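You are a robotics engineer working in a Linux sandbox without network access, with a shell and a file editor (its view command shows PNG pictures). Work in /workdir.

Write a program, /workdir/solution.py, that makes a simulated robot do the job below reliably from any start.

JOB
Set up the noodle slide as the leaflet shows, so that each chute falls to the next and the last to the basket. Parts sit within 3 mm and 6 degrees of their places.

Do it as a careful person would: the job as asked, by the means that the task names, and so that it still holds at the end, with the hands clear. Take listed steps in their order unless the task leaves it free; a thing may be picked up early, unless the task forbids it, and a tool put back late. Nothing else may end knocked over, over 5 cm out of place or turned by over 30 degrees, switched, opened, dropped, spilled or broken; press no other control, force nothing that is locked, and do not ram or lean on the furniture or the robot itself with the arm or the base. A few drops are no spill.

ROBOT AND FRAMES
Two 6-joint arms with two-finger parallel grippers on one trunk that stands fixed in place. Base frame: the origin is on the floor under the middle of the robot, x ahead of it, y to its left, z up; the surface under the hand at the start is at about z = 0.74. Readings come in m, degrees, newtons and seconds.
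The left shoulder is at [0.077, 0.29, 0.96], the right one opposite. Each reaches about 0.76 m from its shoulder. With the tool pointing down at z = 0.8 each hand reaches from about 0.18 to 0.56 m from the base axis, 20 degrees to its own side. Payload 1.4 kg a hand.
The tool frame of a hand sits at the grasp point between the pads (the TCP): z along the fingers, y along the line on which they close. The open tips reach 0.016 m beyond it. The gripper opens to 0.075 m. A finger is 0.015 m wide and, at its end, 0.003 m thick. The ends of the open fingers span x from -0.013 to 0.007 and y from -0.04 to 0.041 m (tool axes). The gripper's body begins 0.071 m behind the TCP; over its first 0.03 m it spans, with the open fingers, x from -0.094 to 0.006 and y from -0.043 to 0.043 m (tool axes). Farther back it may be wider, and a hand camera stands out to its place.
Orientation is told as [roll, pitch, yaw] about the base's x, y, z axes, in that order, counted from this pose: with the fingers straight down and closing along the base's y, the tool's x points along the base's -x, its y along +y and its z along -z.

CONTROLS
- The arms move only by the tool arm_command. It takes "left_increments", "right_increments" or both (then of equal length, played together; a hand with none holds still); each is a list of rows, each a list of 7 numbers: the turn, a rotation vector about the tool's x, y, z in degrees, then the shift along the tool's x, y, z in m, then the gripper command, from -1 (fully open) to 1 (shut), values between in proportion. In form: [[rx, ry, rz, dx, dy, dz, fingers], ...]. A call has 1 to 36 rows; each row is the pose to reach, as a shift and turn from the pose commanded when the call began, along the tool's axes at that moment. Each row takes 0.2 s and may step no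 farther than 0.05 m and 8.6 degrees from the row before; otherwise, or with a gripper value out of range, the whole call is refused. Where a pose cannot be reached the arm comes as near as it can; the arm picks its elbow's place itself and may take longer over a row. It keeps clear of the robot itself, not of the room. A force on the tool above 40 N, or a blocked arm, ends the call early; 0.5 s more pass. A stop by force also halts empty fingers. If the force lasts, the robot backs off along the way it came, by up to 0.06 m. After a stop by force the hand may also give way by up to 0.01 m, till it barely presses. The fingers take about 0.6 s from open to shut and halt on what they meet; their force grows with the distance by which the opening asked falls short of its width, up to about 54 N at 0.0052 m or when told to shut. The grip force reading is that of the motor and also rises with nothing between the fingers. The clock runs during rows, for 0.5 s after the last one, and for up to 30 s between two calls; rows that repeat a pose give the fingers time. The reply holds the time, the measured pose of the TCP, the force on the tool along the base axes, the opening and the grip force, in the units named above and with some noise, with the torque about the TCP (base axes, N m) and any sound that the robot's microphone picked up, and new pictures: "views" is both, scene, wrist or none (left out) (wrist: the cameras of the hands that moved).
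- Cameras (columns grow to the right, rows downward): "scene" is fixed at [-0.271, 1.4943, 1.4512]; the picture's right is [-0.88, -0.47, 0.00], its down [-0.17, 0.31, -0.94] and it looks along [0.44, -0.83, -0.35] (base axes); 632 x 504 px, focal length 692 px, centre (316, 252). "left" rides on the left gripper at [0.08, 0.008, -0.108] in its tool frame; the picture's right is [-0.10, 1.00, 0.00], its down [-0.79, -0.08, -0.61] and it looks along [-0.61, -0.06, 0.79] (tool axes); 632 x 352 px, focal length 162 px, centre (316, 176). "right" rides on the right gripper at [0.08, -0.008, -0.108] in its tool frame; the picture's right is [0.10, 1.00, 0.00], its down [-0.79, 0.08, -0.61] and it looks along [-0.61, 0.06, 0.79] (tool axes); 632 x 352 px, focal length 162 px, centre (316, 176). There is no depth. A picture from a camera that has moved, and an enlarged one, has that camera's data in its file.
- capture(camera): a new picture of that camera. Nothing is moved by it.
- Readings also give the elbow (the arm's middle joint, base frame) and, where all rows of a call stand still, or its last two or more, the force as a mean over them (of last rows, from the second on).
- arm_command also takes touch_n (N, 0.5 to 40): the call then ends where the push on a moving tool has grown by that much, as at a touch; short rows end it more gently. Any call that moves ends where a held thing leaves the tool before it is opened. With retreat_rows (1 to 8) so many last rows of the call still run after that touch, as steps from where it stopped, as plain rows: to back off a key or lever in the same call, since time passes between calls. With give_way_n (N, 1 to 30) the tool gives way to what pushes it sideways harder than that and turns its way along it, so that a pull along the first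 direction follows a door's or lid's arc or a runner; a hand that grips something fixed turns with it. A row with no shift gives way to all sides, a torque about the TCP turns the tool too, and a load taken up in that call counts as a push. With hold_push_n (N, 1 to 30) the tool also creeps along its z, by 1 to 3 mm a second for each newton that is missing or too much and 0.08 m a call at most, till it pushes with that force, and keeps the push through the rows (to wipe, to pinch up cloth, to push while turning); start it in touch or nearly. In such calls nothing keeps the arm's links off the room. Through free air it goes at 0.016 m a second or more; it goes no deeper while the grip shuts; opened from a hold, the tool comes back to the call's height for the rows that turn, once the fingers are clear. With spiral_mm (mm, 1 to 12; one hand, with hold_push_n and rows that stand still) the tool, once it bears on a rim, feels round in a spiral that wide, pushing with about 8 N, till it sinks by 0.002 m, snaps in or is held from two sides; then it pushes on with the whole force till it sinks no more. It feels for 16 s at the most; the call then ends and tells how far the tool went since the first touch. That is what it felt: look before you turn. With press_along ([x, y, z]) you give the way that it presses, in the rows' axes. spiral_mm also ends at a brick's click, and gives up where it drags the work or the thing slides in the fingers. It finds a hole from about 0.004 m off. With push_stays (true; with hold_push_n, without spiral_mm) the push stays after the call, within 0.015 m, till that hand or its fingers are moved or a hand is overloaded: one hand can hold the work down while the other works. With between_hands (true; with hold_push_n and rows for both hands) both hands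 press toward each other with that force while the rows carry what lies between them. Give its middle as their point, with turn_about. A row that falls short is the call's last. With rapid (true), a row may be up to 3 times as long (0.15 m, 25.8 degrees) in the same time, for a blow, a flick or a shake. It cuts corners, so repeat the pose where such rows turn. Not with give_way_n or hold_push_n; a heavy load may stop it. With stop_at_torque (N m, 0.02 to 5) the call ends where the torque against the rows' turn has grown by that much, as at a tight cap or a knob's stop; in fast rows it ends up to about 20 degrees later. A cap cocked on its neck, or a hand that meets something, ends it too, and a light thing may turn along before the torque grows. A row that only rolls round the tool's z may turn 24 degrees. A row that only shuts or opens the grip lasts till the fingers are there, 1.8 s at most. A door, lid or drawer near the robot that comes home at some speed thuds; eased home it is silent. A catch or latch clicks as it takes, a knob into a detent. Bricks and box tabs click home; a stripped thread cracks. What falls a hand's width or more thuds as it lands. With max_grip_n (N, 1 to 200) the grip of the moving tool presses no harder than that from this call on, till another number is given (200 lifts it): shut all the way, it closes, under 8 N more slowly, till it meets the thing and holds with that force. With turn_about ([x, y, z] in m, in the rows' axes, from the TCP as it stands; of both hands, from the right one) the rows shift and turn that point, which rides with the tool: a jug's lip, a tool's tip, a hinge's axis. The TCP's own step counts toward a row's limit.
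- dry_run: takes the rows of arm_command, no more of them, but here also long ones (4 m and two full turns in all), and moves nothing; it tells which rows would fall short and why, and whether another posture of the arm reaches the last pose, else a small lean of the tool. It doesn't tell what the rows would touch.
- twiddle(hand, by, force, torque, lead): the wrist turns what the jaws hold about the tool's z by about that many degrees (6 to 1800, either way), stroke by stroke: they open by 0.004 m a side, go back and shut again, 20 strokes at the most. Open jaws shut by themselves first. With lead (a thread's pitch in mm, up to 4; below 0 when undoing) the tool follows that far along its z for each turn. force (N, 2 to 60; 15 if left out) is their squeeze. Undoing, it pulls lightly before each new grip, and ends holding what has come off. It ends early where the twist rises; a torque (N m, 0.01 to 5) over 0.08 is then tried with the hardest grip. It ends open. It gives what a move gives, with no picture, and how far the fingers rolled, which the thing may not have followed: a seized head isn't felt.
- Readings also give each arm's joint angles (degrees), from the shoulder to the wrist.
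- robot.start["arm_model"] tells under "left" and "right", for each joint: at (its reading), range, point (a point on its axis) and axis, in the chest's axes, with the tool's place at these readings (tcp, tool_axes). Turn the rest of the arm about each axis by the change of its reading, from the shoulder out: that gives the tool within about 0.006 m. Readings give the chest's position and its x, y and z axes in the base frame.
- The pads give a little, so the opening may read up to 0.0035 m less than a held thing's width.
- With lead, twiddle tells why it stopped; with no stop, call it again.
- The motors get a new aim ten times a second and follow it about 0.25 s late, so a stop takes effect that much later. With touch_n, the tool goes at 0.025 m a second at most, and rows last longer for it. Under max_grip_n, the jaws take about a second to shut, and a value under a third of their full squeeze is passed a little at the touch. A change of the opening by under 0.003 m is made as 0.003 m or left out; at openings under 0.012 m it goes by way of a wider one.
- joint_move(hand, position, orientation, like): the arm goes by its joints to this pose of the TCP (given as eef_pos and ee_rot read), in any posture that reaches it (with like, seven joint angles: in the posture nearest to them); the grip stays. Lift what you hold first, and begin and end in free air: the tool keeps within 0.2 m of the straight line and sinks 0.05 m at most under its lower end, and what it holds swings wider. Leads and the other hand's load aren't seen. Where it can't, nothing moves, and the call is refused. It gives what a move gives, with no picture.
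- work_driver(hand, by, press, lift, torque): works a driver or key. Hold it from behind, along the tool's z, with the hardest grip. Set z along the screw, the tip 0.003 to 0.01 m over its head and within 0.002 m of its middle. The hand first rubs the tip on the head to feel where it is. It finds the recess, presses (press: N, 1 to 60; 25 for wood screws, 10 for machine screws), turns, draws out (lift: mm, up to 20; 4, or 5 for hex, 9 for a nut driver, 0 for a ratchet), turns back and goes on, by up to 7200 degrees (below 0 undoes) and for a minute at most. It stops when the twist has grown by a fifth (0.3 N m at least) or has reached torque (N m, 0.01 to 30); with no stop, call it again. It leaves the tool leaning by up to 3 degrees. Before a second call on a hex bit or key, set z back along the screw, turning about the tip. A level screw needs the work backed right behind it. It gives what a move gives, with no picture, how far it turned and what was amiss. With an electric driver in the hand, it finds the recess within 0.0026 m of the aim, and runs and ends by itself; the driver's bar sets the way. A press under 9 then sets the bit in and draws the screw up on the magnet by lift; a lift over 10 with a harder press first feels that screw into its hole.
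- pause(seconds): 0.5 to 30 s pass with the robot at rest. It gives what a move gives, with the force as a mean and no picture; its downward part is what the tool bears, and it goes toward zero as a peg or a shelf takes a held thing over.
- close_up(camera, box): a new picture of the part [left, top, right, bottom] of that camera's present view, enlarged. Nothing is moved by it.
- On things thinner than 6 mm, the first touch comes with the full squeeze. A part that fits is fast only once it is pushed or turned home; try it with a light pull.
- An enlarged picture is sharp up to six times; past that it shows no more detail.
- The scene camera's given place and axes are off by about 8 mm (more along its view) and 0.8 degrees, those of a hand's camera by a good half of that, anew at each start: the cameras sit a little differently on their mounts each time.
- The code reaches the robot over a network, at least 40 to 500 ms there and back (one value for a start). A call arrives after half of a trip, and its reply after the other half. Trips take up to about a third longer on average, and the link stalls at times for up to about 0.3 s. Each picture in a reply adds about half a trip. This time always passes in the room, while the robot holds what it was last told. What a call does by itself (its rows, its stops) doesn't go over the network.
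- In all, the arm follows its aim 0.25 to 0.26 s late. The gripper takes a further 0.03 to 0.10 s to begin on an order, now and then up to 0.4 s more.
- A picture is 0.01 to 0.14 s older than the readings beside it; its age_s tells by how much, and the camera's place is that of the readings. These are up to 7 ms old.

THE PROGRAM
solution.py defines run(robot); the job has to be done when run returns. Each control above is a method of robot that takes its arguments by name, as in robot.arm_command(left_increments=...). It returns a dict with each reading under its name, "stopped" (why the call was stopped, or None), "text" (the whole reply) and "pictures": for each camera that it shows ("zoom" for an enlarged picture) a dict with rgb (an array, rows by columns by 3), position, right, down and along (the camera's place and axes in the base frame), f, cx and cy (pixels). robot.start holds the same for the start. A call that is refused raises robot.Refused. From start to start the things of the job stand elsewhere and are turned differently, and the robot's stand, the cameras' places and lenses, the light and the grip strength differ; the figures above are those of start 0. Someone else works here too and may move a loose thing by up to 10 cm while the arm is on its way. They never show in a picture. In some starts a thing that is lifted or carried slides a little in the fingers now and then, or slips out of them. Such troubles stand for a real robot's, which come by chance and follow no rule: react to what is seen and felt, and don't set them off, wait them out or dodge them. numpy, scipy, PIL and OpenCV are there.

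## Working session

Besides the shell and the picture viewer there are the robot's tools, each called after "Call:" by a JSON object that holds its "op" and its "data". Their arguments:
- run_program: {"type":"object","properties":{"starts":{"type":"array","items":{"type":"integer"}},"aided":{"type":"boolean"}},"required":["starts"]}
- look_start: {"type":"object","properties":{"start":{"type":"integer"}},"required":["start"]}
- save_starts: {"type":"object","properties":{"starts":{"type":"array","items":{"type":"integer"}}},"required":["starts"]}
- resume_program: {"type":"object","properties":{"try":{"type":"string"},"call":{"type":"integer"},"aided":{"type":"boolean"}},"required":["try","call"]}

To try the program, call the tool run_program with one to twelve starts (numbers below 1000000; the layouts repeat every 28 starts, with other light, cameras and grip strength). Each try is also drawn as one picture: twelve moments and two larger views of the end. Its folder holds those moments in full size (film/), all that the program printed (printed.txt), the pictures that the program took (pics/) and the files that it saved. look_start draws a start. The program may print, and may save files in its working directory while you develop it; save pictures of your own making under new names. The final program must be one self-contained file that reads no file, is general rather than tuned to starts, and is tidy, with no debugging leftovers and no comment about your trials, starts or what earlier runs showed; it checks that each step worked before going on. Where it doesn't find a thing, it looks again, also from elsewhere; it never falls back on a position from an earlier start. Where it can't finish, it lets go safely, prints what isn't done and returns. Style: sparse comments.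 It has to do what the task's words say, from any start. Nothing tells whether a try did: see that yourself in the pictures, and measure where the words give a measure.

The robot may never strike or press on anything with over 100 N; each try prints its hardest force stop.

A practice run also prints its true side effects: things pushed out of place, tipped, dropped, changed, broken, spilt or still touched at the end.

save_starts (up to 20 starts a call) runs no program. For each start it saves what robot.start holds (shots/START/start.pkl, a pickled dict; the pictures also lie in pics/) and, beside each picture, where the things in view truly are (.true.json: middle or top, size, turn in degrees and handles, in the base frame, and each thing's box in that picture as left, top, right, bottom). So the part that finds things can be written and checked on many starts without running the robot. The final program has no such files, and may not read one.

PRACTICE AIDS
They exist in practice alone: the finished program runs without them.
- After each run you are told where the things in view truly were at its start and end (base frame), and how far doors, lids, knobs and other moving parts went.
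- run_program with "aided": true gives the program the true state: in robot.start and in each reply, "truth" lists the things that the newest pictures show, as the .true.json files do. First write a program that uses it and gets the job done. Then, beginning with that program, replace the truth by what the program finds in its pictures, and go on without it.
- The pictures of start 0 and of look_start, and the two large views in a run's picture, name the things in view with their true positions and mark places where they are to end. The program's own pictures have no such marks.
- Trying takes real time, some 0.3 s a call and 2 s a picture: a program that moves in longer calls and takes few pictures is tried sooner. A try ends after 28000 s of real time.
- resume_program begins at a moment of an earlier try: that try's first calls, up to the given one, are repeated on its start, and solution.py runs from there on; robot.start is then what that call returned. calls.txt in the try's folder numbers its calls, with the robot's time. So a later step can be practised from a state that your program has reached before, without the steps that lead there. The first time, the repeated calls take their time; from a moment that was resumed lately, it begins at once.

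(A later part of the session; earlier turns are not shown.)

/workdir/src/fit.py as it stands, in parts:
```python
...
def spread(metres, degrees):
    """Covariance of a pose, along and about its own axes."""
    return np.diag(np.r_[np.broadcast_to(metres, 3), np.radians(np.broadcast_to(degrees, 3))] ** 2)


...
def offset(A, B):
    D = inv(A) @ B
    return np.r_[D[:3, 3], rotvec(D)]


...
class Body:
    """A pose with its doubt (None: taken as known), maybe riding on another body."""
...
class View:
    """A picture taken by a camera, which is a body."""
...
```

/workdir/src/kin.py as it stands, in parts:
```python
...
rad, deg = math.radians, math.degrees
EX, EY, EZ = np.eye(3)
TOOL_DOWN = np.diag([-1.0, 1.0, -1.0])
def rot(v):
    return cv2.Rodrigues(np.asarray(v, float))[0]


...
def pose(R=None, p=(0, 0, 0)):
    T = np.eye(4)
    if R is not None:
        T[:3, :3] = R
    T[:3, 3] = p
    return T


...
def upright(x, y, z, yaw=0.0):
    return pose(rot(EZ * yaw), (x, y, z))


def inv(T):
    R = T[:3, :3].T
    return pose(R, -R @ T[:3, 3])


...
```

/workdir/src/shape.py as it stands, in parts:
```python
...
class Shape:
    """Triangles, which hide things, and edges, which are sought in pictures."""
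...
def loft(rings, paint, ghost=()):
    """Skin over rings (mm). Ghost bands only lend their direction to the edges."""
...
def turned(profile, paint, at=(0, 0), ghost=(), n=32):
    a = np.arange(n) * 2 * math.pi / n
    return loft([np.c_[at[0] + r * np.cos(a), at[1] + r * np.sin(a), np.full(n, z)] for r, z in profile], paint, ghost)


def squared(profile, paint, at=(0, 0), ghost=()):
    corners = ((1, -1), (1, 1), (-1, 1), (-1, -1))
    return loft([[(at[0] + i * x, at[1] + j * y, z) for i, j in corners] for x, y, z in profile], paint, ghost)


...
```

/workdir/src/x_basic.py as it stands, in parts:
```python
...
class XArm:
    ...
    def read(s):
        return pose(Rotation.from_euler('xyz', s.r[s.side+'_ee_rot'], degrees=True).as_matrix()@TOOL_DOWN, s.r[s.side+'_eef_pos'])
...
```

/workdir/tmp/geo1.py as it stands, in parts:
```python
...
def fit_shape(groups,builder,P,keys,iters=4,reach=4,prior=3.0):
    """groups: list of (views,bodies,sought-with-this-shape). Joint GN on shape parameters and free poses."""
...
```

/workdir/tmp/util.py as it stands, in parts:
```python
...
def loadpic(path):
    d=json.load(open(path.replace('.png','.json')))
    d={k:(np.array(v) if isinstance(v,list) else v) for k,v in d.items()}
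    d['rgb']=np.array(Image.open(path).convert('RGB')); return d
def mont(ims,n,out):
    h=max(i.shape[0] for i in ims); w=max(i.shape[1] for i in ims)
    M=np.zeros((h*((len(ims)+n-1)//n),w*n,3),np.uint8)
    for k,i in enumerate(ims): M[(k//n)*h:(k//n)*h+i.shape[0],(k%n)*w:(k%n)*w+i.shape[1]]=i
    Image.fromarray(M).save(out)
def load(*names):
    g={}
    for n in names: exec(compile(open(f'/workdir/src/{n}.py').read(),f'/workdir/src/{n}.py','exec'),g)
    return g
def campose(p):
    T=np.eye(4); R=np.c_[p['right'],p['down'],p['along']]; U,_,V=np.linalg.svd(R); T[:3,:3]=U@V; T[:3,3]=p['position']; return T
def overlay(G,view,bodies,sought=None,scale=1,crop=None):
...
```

Call:
{"op": "run_program", "data": {"starts": [11], "aided": true}}

```text
start 11: the program ran to its end; ended at 57 s after 77 calls; force stops 0; side effects: none; picture: runs/005_start11/film.png
truly, at the start (base frame, m): noodle slide base middle [0.498, 0.027, 0.757], turned -90.0 degrees; post piece middle [0.436, -0.181, 0.776], turned -90.0 degrees; bamboo chute middle [0.443, 0.306, 0.77], turned -90.0 degrees; post piece middle [0.584, -0.301, 0.776], turned -64.0 degrees; post piece middle [0.436, -0.241, 0.776], turned -90.0 degrees; bamboo chute middle [0.517, 0.306, 0.77], turned -90.0 degrees; post piece middle [0.511, -0.264, 0.776], turned 127.0 degrees; post piece middle [0.437, -0.301, 0.776], turned -90.0 degrees; post piece middle [0.514, -0.336, 0.776], turned -56.0 degrees; bamboo chute middle [0.591, 0.306, 0.77], turned -90.0 degrees; dipping cup middle [0.443, -0.371, 0.77], turned -90.0 degrees; dipping cup middle [0.506, -0.432, 0.77], turned -90.0 degrees; noodle basket middle [0.532, 0.473, 0.764], turned -90.0 degrees; spring onion dish middle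 [0.447, 0.473, 0.757], turned -90.0 degrees; water pump middle [0.58, -0.19, 0.77], turned -90.0 degrees; riser pipe middle [0.59, -0.375, 0.848], turned -90.0 degrees
truly, at the end (base frame, m): noodle slide base middle [0.498, 0.027, 0.757], turned -90.0 degrees; post piece middle [0.436, -0.181, 0.776], turned -90.0 degrees; bamboo chute middle [0.443, 0.306, 0.77], turned -90.0 degrees; post piece middle [0.584, -0.301, 0.776], turned -64.0 degrees; post piece middle [0.436, -0.241, 0.776], turned -90.0 degrees; bamboo chute middle [0.517, 0.306, 0.77], turned -90.0 degrees; post piece middle [0.511, -0.264, 0.776], turned 127.0 degrees; post piece middle [0.437, -0.301, 0.776], turned -90.0 degrees; post piece middle [0.514, -0.336, 0.776], turned -56.0 degrees; bamboo chute middle [0.591, 0.306, 0.77], turned -90.0 degrees; dipping cup middle [0.443, -0.371, 0.77], turned -90.0 degrees; dipping cup middle [0.506, -0.432, 0.77], turned -90.0 degrees; noodle basket middle [0.532, 0.473, 0.764], turned -90.0 degrees; spring onion dish middle [0.447, 0.473, 0.757], turned -90.0 degrees; water pump middle [0.58, -0.19, 0.77], turned -90.0 degrees; riser pipe middle [0.59, -0.375, 0.848], turned -90.0 degrees
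```

```bash
cd /workdir/tmp; python3 - <<'EOF'
from util import *
log=pickle.load(open(glob.glob('/workdir/runs/005*/log2.pkl')[0],'rb'))
mont([cv2.resize(l[2]['pictures']['zoom']['rgb'],None,fx=.8,fy=.8,interpolation=cv2.INTER_AREA) for l in log if l[0]=='grip'],3,'a.png')
names=set()
for l in log:
    if l[0]=='parts':
        for z in l[3]:
            for t in z['truth']: names.add((t['name'],tuple(t['size'])))
print(names)
EOF
```

```text
{('water pump', (0.04, 0.05, 0.05)), ('noodle slide base', (0.3, 0.236, 0.034)), ('riser pipe', (0.015, 0.015, 0.205)), ('dipping cup', (0.054, 0.054, 0.05)), ('bamboo chute', (0.172, 0.04, 0.051)), ('spring onion dish', (0.045, 0.045, 0.024)), ('post piece', (0.027, 0.027, 0.062)), ('noodle basket', (0.085, 0.056, 0.038))}
```

View /workdir/tmp/a.png

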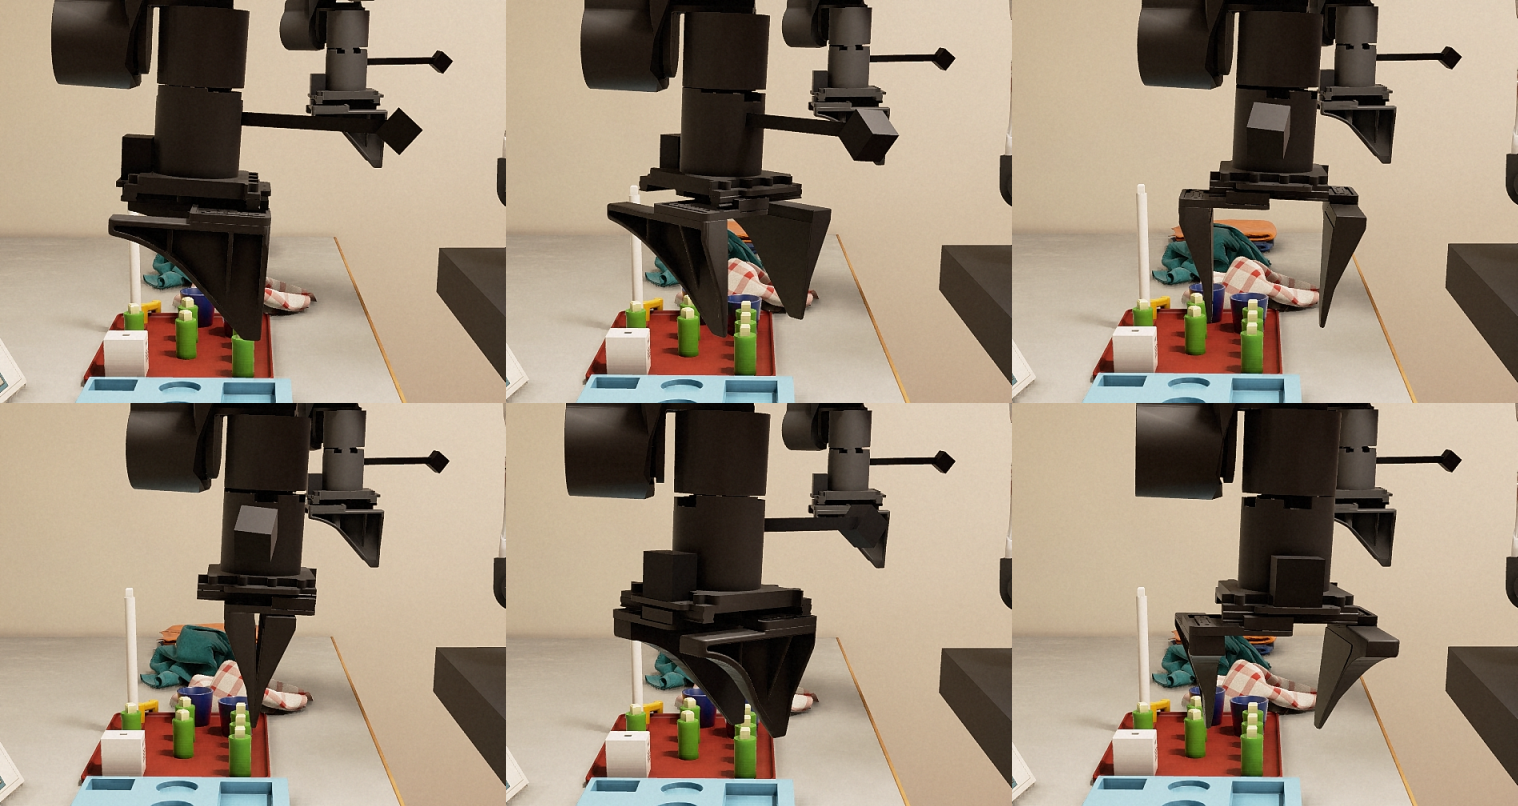

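```bash
cd /workdir/tmp; python3 - <<'EOF'
from util import *
log=pickle.load(open(glob.glob('/workdir/runs/005*/log2.pkl')[0],'rb'))
ims=[l[3]['pictures']['zoom']['rgb'] for l in log if l[0]=='grip' and l[3]][1:]
ch=[l for l in log if l[0]=='chute']; pa=[l for l in log if l[0]=='parts']
print(len(ch),len(pa))
z=lambda l,k:l[3][k]['pictures']['zoom']['rgb']
ims+=[z(ch[0],0),z(ch[1],0),z(ch[3],1),z(ch[3],2),z(ch[4],0),z(pa[0],0),z(pa[1],1),z(pa[2],2),z(pa[2],3),z(pa[4],4)]
mont([cv2.resize(i,None,fx=.8,fy=.8,interpolation=cv2.INTER_AREA)[::-1,::-1] for i in ims],3,'a.png')
EOF
```

```text
5 5
```

View /workdir/tmp/a.png

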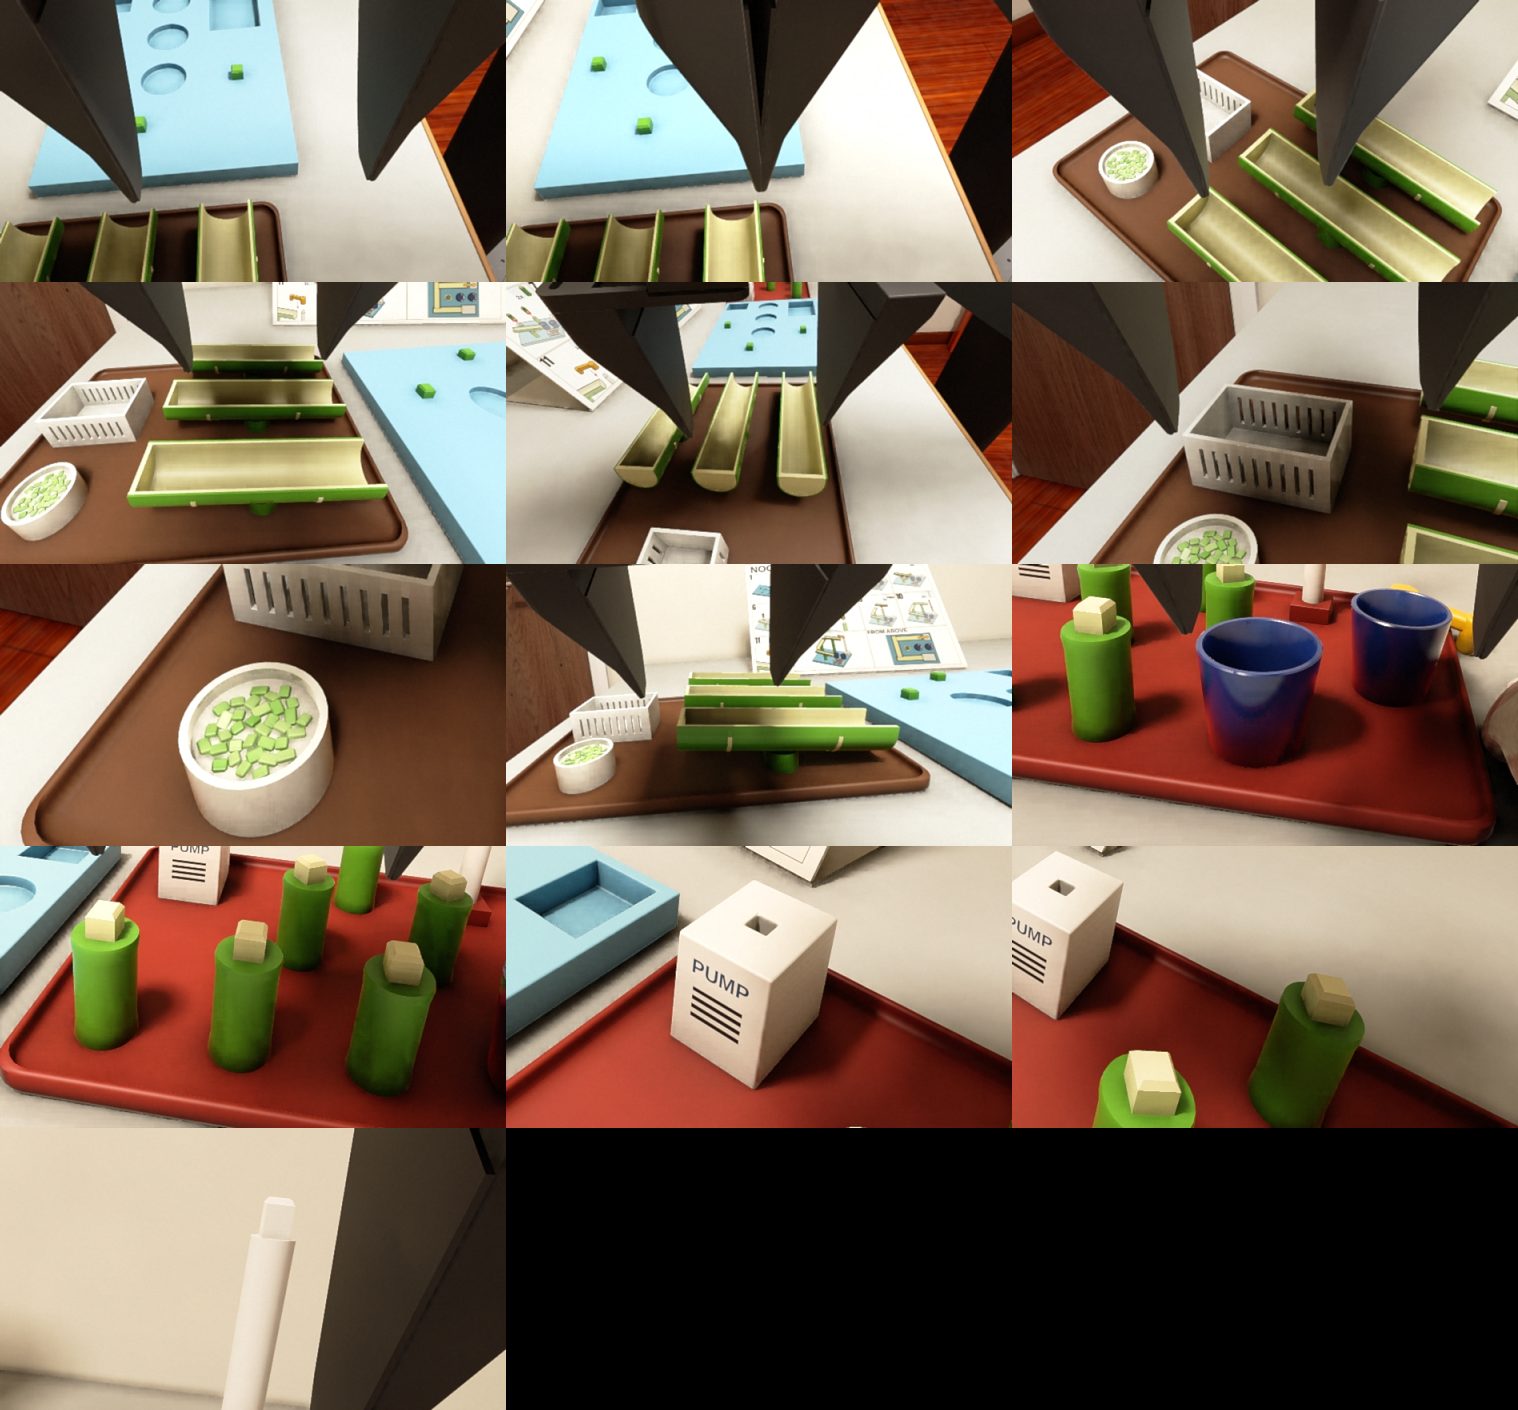

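```bash
cd /workdir/tmp; cat > shp.py <<'EOF'
from geo1 import *
def NS(p): return type('P',(),p)
PB=dict(h=22,ax=-35,ay=-70,bx=-95,by=25,cx=0,cy=85,pg=6,ph=12,pb=1.6,r1x=-28,r2x=42,r3x=112,ry=7.5,r1=24,r2=24,rd=7.5,rd1=7.5,px=120,py=85,pw=21,pl=26,pd=15,kx=90,ky=-70.3,kw=44.25,kl=29.7,kd=15)
PP=dict(r=12.5,rb=1.0,z1=38,r2=13.4,z2=48.5,r3=12.5,h=50,pg=6,ph=12,pb=1.8)
def post_shape(p):
    p=NS(p); return Shape(turned([(0,0),(p.r-p.rb,0),(p.r,p.rb),(p.r,p.z1),(p.r2,p.z2),(p.r3,p.h),(0,p.h)],GREEN),peg(p.pg,p.pb,p.h,p.h+p.ph,CREAM,GREEN))
PC=dict(r0=22,r1=27,h=50,w=2.5)
def cup_shape(p):
    p=NS(p); return Shape(turned([(0,0),(p.r0,0),(p.r1,p.h),(p.r1-p.w,p.h),(p.r0-p.w,5),(0,5)],NAVY))
PD=dict(r0=22.5,r1=22.5,h=24,w=2.5,f=14)
def dish_shape(p):
    p=NS(p); return Shape(turned([(0,0),(p.r0,0),(p.r1,p.h),(p.r1-p.w,p.h),(p.r1-p.w,p.f),(0,p.f)],WHITE))
PU=dict(a=20,b=25,h=50,s=4.3,ox=0,oy=0)
def pump_shape(p):
    p=NS(p); r=[[(i*x+o[0],j*y+o[1],z) for i,j in ((1,-1),(1,1),(-1,1),(-1,-1))] for x,y,z,o in [(0,0,0,(0,0)),(p.a,p.b,0,(0,0)),(p.a,p.b,p.h,(0,0)),(p.s,p.s,p.h,(p.ox,p.oy)),(p.s,p.s,p.h-13,(p.ox,p.oy)),(0,0,p.h-13,(p.ox,p.oy))]]
    return Shape(loft(r,WHITE))
PK=dict(a=42.5,b=28,h=38,w=2.5)
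def basket_shape(p):
    p=NS(p); return Shape(squared([(0,0,0),(p.a,p.b,0),(p.a,p.b,p.h),(p.a-p.w,p.b-p.w,p.h),(p.a-p.w,p.b-p.w,3),(0,0,3)],WHITE))
PR=dict(r=7.0,z0=12,z1=193,h=205,pg=4,pb=1.2)
def riser_shape(p):
    p=NS(p); return Shape(turned([(0,p.z0),(p.r,p.z0),(p.r,p.z1),(0,p.z1)],WHITE),peg(p.pg,p.pb,p.z1,p.h,WHITE,WHITE),squared([(0,0,0),(p.pg-p.pb,p.pg-p.pb,0),(p.pg,p.pg,p.pb),(p.pg,p.pg,p.z0)],WHITE))
PH=dict(x0=-86,x1=86,R=20,w=2.8,s=6,zc=38,a=5,rb=13.5,ew=3,bx=0)
def chute_shape(p):
    p=NS(p); t=np.linspace(0,np.pi,15); r=p.R-p.w
    def U(r): return np.r_[[(-r,p.s)],np.c_[-r*np.cos(t),-r*np.sin(t)],[(r,p.s)]]
    sec=np.r_[U(p.R),U(r)[::-1]]; mid=np.r_[U(p.R-p.w/2),U(p.R-p.w/2)[::-1]]; n=len(sec)//2
    Ry=rot(EY*rad(p.a))
    def ring(sec,x): return np.c_[np.full(len(sec),x),sec]@Ry.T+[0,0,p.zc]
    side=[GREEN]*(n-1)+[CREAM]*(n+1)
    hub=np.zeros((n,2))
    return Shape(loft([ring(mid,p.x0),ring(sec,p.x0),ring(sec,p.x1),ring(mid,p.x1)],[[CREAM]*2*n,side,[CREAM]*2*n]),
       loft([ring(hub,p.x0+.01),ring(U(r+.01),p.x0+.01),ring(U(r+.01),p.x0+p.ew),ring(hub,p.x0+p.ew)],CREAM),
       turned([(0,0),(p.rb,0),(p.rb,p.zc-p.R+2.5)],GREEN,(p.bx,0)))
PS=dict(r=9.5,h=26,L=40,rn=6,zn=10,hn=25,bw=5,b0=15,b1=25)
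def spout_shape(p):
    p=NS(p)
    bar=[[(x,j*w,z) for j,z in ((1,p.b0),(1,p.b1),(-1,p.b1),(-1,p.b0))] for x,w in ((p.r-2,p.bw),(p.L-1,p.bw))]
    return Shape(turned([(0,0),(p.r,0),(p.r,p.h-1),(p.r-1,p.h),(0,p.h)],YELLOW),turned([(0,p.zn),(p.rn,p.zn),(p.rn,p.hn-1),(p.rn-1,p.hn),(0,p.hn)],YELLOW,(p.L,0)),loft(bar,YELLOW))
B={'post piece':(post_shape,PP),'dipping cup':(cup_shape,PC),'spring onion dish':(dish_shape,PD),'water pump':(pump_shape,PU),'noodle basket':(basket_shape,PK),'riser pipe':(riser_shape,PR),'bamboo chute':(chute_shape,PH),'noodle slide base':(base_shape,PB),'spout':(spout_shape,PS)}
def truth_bodies(s):
    things={}
    for c in ['scene','left','right']:
        for t in json.load(open(f'/workdir/shots/{s}/pics/000_{c}.true.json'))['things']: things[(t['name'],tuple(t['centre']))]=t
    out=[]; S={k:f(p) for k,(f,p) in B.items()}
    for t in things.values():
        b=Body(upright(*t['centre'][:2],t['foot_top_z'][0],rad(t['yaw'])),spread([.001,.001,.0003],[.1,.1,.7]),S[t['name']]); b.name=t['name']; out.append(b)
    return out
EOF
cat > geo3.py <<'EOF'
from shp import *
bodies=truth_bodies(7)
pics=[loadpic(f) for f in sorted(glob.glob('/workdir/runs/003_start7/pics/*_zoom.png'))]; sc=loadpic('/workdir/runs/003_start7/pics/000_scene.png')
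cam=Body(campose(sc),spread(.01,1)); v0=View(sc,cam); views=[View(p,cam) for p in pics[8:]]
for b in bodies: b.d,b.doubt=b.doubt,None
fit([v0],bodies,bodies,(24,8,4)); fit(views,bodies,bodies,(24,8,4)); print(offset(campose(sc),cam.T))
mont([overlay(G,v,bodies) for v in views[1:5]],2,'a.png')
EOF
python3 geo3.py
```

```text
[ 0.009  -0.0025  0.0199  0.002   0.0028  0.0019]
```

View /workdir/tmp/a.png

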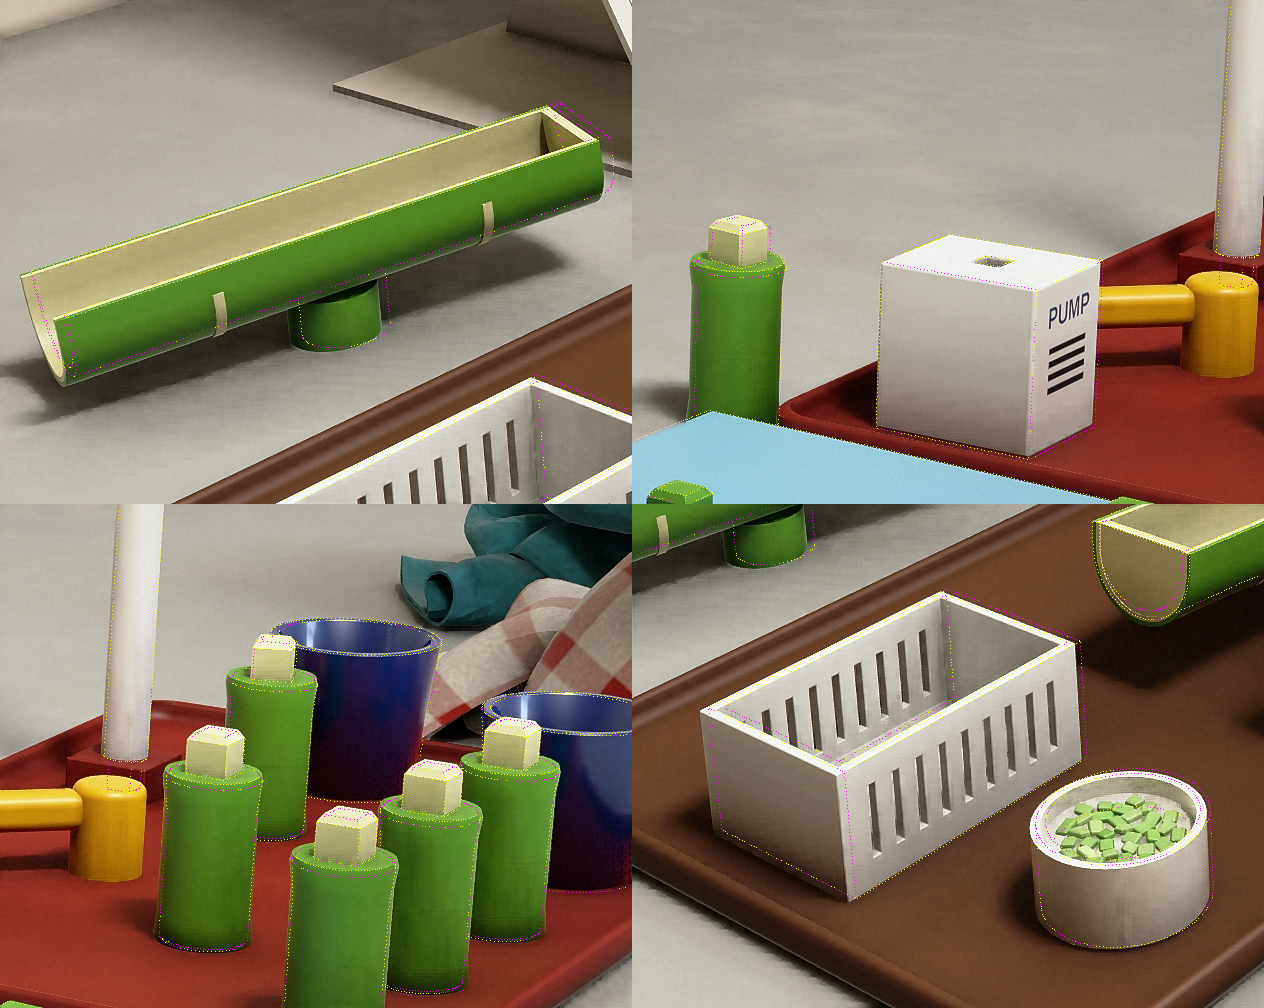

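```bash
cd /workdir/tmp; cat > fing.py <<'EOF'
from shp import *
ZS=[16,13,-2,-20,-35,-48,-58,-64,-72]
PF={}
for k,(xf,xb,yi,yo,yb) in enumerate([(3,-8,0,2,2),(6,-11,0,3,3),(6,-21,0,6,5),(6,-32,0.5,10,6),(6,-44,1.3,13.5,7),(6,-58,2,16,8),(6,-76,2.5,18,10),(6,-93,3,19,12),(6,-93,3,19,12)]):
    PF.update({f'xf{k}':xf,f'xb{k}':xb,f'yi{k}':yi,f'yo{k}':yo,f'yb{k}':yb})
def fing_shape(p,w):
    L=[]
    for sg in (1,-1):
        rings=[]
        for k,z in list(enumerate(ZS))[::-1]:
            xf,xb,yi,yo,yb=(p[n+str(k)] for n in ('xf','xb','yi','yo','yb'))
            r=[(xf,sg*(w/2+yi),z),(xf,sg*(w/2+yo),z),(xb,sg*(w/2+yb),z),(xb,sg*(w/2+yi),z)]
            rings.append(r[::sg])
        rings=np.array(rings,float); rings=np.r_[[np.tile(rings[0].mean(0),(4,1))],rings,[np.tile(rings[-1].mean(0),(4,1))]]
        L.append(loft(rings,BLACK))
    S=Shape(*L); S.crease[:]=False
    return S
def body_shape(w):
    return Shape(squared([(0,0,-92),(44,38,-92),(44,38,-72),(0,0,-72)],BLACK,(-38,0)),turned([(0,-200),(29,-200),(29,-92),(0,-92)],BLACK,(-44,0)))
def readpose(r,side): return pose(Rotation.from_euler('xyz', r[side+'_ee_rot'], degrees=True).as_matrix()@TOOL_DOWN, r[side+'_eef_pos'])
def mount(side):
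    s=1 if side=='left' else -1
    return campose(dict(position=[0.08,0.008*s,-0.108],right=[-0.0975*s,0.9952,0.0005],down=[-0.787,-0.077*s,-0.6122],along=[-0.6093,-0.0597*s,0.7907]))
if __name__=='__main__':
    log=pickle.load(open(glob.glob('/workdir/runs/005*/log2.pkl')[0],'rb'))
    groups=[]; S=fing_shape(PF,75); Bd=body_shape(75)
    for l in log:
        if l[0]=='grip' and l[1]['left_width']>0.07:
            p=l[2]['pictures']['zoom']; v=View(p,Body(campose(p))); f=Body(readpose(l[1],'left'),spread(.01,3),S); bd=Body(np.eye(4),None,Bd,f)
            fit([v],[f,bd],[f],(30,12,5)); groups.append(([v],[f,bd],[f])); f.doubt=spread([.01,.01,.01],1)
    ns=len(groups)
    for side in ('left','right'):
        cam=Body(mount(side),spread(.003,.4)); f=Body(np.eye(4),None,S); bd=Body(np.eye(4),None,Bd,f)
        vs=[View(l[2]['pictures'][side],cam) for l in log if l[0] in('chute','parts') and l[1]==side]
        fit(vs,[f,bd],[f],(12,6,4))
        vs=[View(z['pictures']['zoom'],cam) for l in log if l[0] in('chute','parts') and l[1]==side for z in l[3][:2]]+([View(l[3]['pictures']['zoom'],cam) for l in log if l[0]=='grip' and l[3] and l[1]['left_width']>0.07] if side=='left' else [])
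        fit(vs,[f,bd],[f],(8,4)); groups.append((vs,[f,bd],[f]))
    for s in range(14):
        st=pickle.load(open(f'/workdir/shots/{s}/start.pkl','rb'))
        for side in ('left','right'):
            cam=Body(mount(side),spread(.003,.4)); f=Body(np.eye(4),None,S); bd=Body(np.eye(4),None,Bd,f); v=View(st['pictures'][side],cam)
            fit([v],[f,bd],[f],(12,6,4)); cam.doubt=spread(.001,.05); cam.side=side; groups.append(([v],[f,bd],[f]))
    P=PF
    for reach in (6,5,4,3): P=fit_shape(groups,lambda p:fing_shape(p,75),P,list(PF),reach=reach,iters=3,prior=0.2)
    pickle.dump(P,open('PF.pkl','wb'))
    d=np.array([np.r_[(g[0][0].camera.T[:3,3]-mount(g[0][0].camera.side)[:3,3])*1000,np.degrees(offset(mount(g[0][0].camera.side),g[0][0].camera.T)[3:])] for g in groups[ns+2:]]); print(d.mean(0),d.std(0))
    g=groups
    mont([overlay(G,g[0][0][0],g[0][1])[140:492],overlay(G,g[2][0][0],g[2][1])[140:492],overlay(G,g[ns][0][-1],g[ns][1]),overlay(G,g[ns+1][0][0],g[ns+1][1]),overlay(G,g[ns+2][0][0],g[ns+2][1]),overlay(G,g[ns+5][0][0],g[ns+5][1])],2,'a.png')
EOF
python3 fing.py | tail -2
```

```text
rms 0.568 xf0=0.19(0.13) xb0=-7.80(0.18) yi0=1.07(0.03) yo0=2.23(0.19) yb0=1.52(0.19) xf1=2.75(0.09) xb1=-11.13(0.16) yi1=0.85(0.05) yo1=2.99(0.06) yb1=2.16(0.18) xf2=3.58(0.12) xb2=-19.44(0.16) yi2=-0.21(0.05) yo2=4.87(0.10) yb2=5.78(0.17) xf3=5.82(0.10) xb3=-32.57(0.16) yi3=0.15(0.05) yo3=6.50(0.10) yb3=5.67(0.16) xf4=5.73(0.11) xb4=-45.46(0.16) yi4=0.91(0.06) yo4=13.00(0.12) yb4=6.91(0.16) xf5=6.90(0.12) xb5=-58.48(0.18) yi5=1.94(0.12) yo5=16.98(0.12) yb5=7.78(0.17) xf6=8.91(0.12) xb6=-75.79(0.19) yi6=2.58(0.16) yo6=18.45(0.12) yb6=9.51(0.19) xf7=10.35(0.13) xb7=-92.16(0.18) yi7=3.25(0.17) yo7=17.66(0.11) yb7=12.12(0.18) xf8=6.84(0.13) xb8=-93.87(0.18) yi8=3.06(0.17) yo8=19.91(0.11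) yb8=14.92(0.16)
[-2.6472  0.6185 -2.3299  0.2767  0.0503 -0.0224] [3.4995 1.8476 2.6797 0.2573 0.2806 0.4586]
```

View /workdir/tmp/a.png

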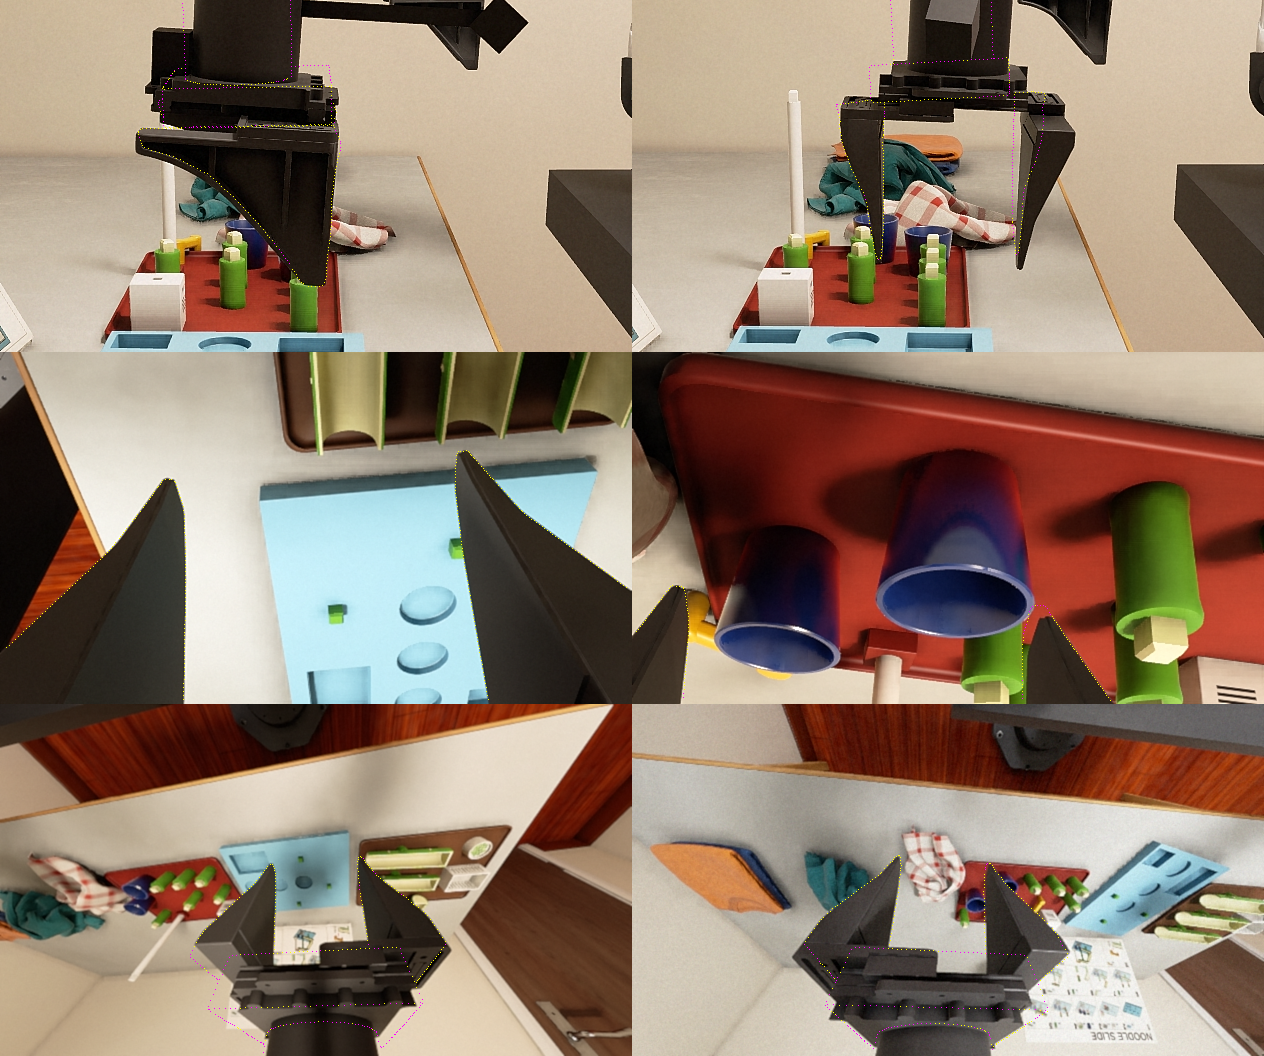

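```bash
cd /workdir/tmp; python3 - <<'EOF'
s=open('fing.py').read()
s=s.replace("ZS=[16,13,-2,-20,-35,-48,-58,-64,-72]","ZS=[15,12,-2,-20,-35,-48,-58,-64,-72]")
s=s.replace("P=fit_shape(groups,lambda p:fing_shape(p,75),P,list(PF),reach=reach,iters=3,prior=0.2)","P=fit_shape(groups,lambda p:fing_shape(p,75),P,[k for k in PF if not (k[:2]=='xf' and k[2] in '1234567' or k in('yi1','yi2','yi3'))],reach=reach,iters=4,prior=0.15)")
s=s.replace("(3,-8,0,2,2),(6,-11,0,3,3),(6,-21,0,6,5),(6,-32,0.5,10,6),(6,-44,1.3,13.5,7)","(3,-7,0,2,2),(6,-9,0,3,3),(6,-18,0,5,5),(6,-31,0,7,6),(6,-44,1.,13,7)")
open('fing.py','w').write(s)
EOF
python3 fing.py | tail -2
cat > geo4.py <<'EOF'
from fing import *
PFf=pickle.load(open('PF.pkl','rb')); FS=fing_shape(PFf,75); Bd=body_shape(75)
groups=[]
b7=truth_bodies(7)
pics=[loadpic(f) for f in sorted(glob.glob('/workdir/runs/003_start7/pics/*_zoom.png'))]; sc=loadpic('/workdir/runs/003_start7/pics/000_scene.png')
log=pickle.load(open(glob.glob('/workdir/runs/005*/log2.pkl')[0],'rb'))
def scene_group(sc,pics,bodies):
    cam=Body(campose(sc),spread(.01,1)); v0=View(sc,cam); views=[View(p,cam) for p in pics]
    for b in bodies: b.d,b.doubt=b.doubt,None
    fit([v0],bodies,bodies,(24,8,4)); fit(views,bodies,bodies,(24,8,4))
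    for b in bodies: b.doubt=b.d*(4 if 'chute' in b.name else 1)
    fit(views,bodies,bodies,(12,8,4))
    return views,bodies
groups.append(scene_group(sc,pics[8:],b7))
b11=truth_bodies(11)
groups.append(scene_group(loadpic('/workdir/runs/005_start11/pics/000_scene.png'),[l[1]['pictures']['zoom'] for l in log if l[0]=='scene'],b11))
allv=list(groups[1][0]); occ=[]
for l in log:
    if l[0] in('chute','parts'):
        side=l[1]; p=l[2]['pictures'][side]; cam=Body(campose(p),spread(.008,3))
        f=Body(inv(mount(side)),spread(.003,.4),FS,cam); bd=Body(np.eye(4),None,Bd,f); v=View(p,cam)
        d,cam.doubt=cam.doubt,None; fit([v],[f,bd],[f],(12,6,4)); cam.doubt=d; f.doubt=None
        ds=[b.doubt for b in b11]
        for b in b11: b.doubt=None
        fit([v],b11+[f,bd],b11,(24,12,6,4)); vs=[View(z['pictures']['zoom'],cam) for z in l[3]]
        fit(vs,b11+[f,bd],b11,(16,8,4))
        for b,d in zip(b11,ds): b.doubt=d
        print(side,(offset(campose(p),cam.T)*[1000,1000,1000,57.3,57.3,57.3]).round(1),np.round([b.match for b in b11 if b.seen>50],2))
        groups.append((vs,b11+[f,bd]))
res={}
for name,(fn,P) in B.items():
    if name in('spout','noodle slide base'): continue
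    keys=[k for k in P if not (name=='riser pipe' and k in('z0','h') or name=='bamboo chute' and k=='bx')]
    gs=[]
    for vs,bodies in groups:
        mine=[b for b in bodies if getattr(b,'name','')==name]
        gs.append((vs,bodies,mine))
    cd=[vs[0].camera.doubt for vs,_ in groups]
    for vs,_ in groups: vs[0].camera.doubt=spread(.0003,.05)
    print(name)
    for reach in (8,5,4): P=fit_shape(gs,fn,P,keys,reach=reach,iters=3,prior=.5)
    res[name]=P
pickle.dump(res,open('shapes.pkl','wb'))
g=groups
mont([overlay(G,g[0][0][1],g[0][1])[60:412],overlay(G,g[1][0][0],g[1][1])[60:412],overlay(G,g[2][0][0],g[2][1]),overlay(G,g[5][0][1],g[5][1]),overlay(G,g[7][0][0],g[7][1]),overlay(G,g[9][0][3],g[9][1])],2,'a.png')
EOF
python3 geo4.py | awk 'NR<=10 || (NR-11)%4==0 || (NR-11)%4==3'
```

```text
rms 0.574 xf0=2.01(0.14) xb0=-6.45(0.14) yi0=0.82(0.04) yo0=1.42(0.14) yb0=1.43(0.15) xb1=-5.97(0.11) yo1=1.74(0.05) yb1=3.56(0.13) xb2=-18.91(0.10) yo2=3.84(0.04) yb2=6.17(0.13) xb3=-31.01(0.09) yo3=7.43(0.04) yb3=4.92(0.13) xb4=-45.29(0.13) yi4=1.03(0.05) yo4=13.72(0.05) yb4=7.35(0.13) xb5=-58.66(0.14) yi5=2.21(0.10) yo5=18.85(0.06) yb5=8.10(0.14) xb6=-76.10(0.14) yi6=2.48(0.13) yo6=22.27(0.06) yb6=10.07(0.14) xb7=-92.99(0.14) yi7=2.19(0.13) yo7=21.36(0.06) yb7=12.17(0.14) xf8=9.32(0.10) xb8=-93.04(0.14) yi8=2.89(0.14) yo8=18.65(0.08) yb8=14.64(0.12)
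[-1.8246  0.7362 -2.4296  0.548   0.075  -0.044 ] [3.4029 2.0841 2.8021 0.4034 0.2366 0.3914]
left [ 3.9 -5.2  4.2 -3.7  0.4 -0.6] [0.6  0.52 0.78 0.73 0.84 0.64]
left [-8.2  1.9  7.   0.3  3.   2.4] [0.88 0.61 0.82 0.77 1.   1.  ]
left [ 1.9  4.7  5.  -0.4 -1.  -2.4] [1.   0.85 0.84 0.7  0.93 0.86]
left [22.5  4.8  7.9 -0.9 -3.8 -1. ] [0.27 0.46 0.63 0.62 0.78 0.37]
left [  5.3 -34.4   2.5  -9.1   0.4   1. ] [0.54 0.41 0.45 0.48 0.49 0.36]
right [-1.6 -6.2  4.2 -0.3  0.1 -2.9] [0.88 0.6  0.97 0.58 0.4  0.63 0.7  0.87 0.85 0.9  0.7 ]
right [-0.1 -6.6  6.1 -0.6  0.2 -2.9] [0.46 0.67 0.73 0.71 0.21 0.63 0.59 0.7  0.73 0.86 0.75]
right [ 2.  -5.7  7.4  0.3  0.2 -3.8] [0.56 0.49 0.46 0.63 0.26 0.43 0.64 0.39]
right [  0.3 -10.8   5.8  -1.8   0.3  -2.4] [0.78 0.55 0.71 0.31 0.45 0.48 0.51 0.64 0.71 0.83 0.65]
right [-0.1 -6.7  5.2 -0.5  0.4 -3.1] [0.67 0.6  0.77 0.45 0.27 0.49 0.71 0.38 0.65 0.79 0.62]
post piece
rms 0.982 r=13.16(0.01) rb=0.02(0.05) z1=38.08(0.41) r2=13.55(0.01) z2=49.69(0.05) r3=13.43(0.01) h=49.76(0.05) pg=6.15(0.01) ph=11.82(0.02) pb=1.79(0.01)
dipping cup
rms 1.012 r0=20.88(0.03) r1=26.33(0.02) h=50.10(0.04) w=0.45(0.02)
spring onion dish
rms 1.058 r0=22.21(0.04) r1=22.38(0.02) h=24.37(0.05) w=2.50(0.02) f=15.26(0.06)
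water pump
rms 1.019 a=19.87(0.03) b=24.89(0.02) h=49.48(0.05) s=4.25(0.09) ox=0.14(0.11) oy=-0.29(0.11)
noodle basket
rms 0.902 a=42.45(0.04) b=28.01(0.02) h=37.47(0.03) w=2.73(0.02)
riser pipe
rms 0.841 r=7.25(0.01) z1=192.68(0.05) pg=3.81(0.03) pb=1.76(0.04)
bamboo chute
rms 0.835 x0=-85.39(0.09) x1=84.62(0.09) R=19.05(0.02) w=0.91(0.01) s=9.01(0.03) zc=34.61(0.06) a=4.69(0.06) rb=13.50(0.04) ew=1.16(0.05)
```

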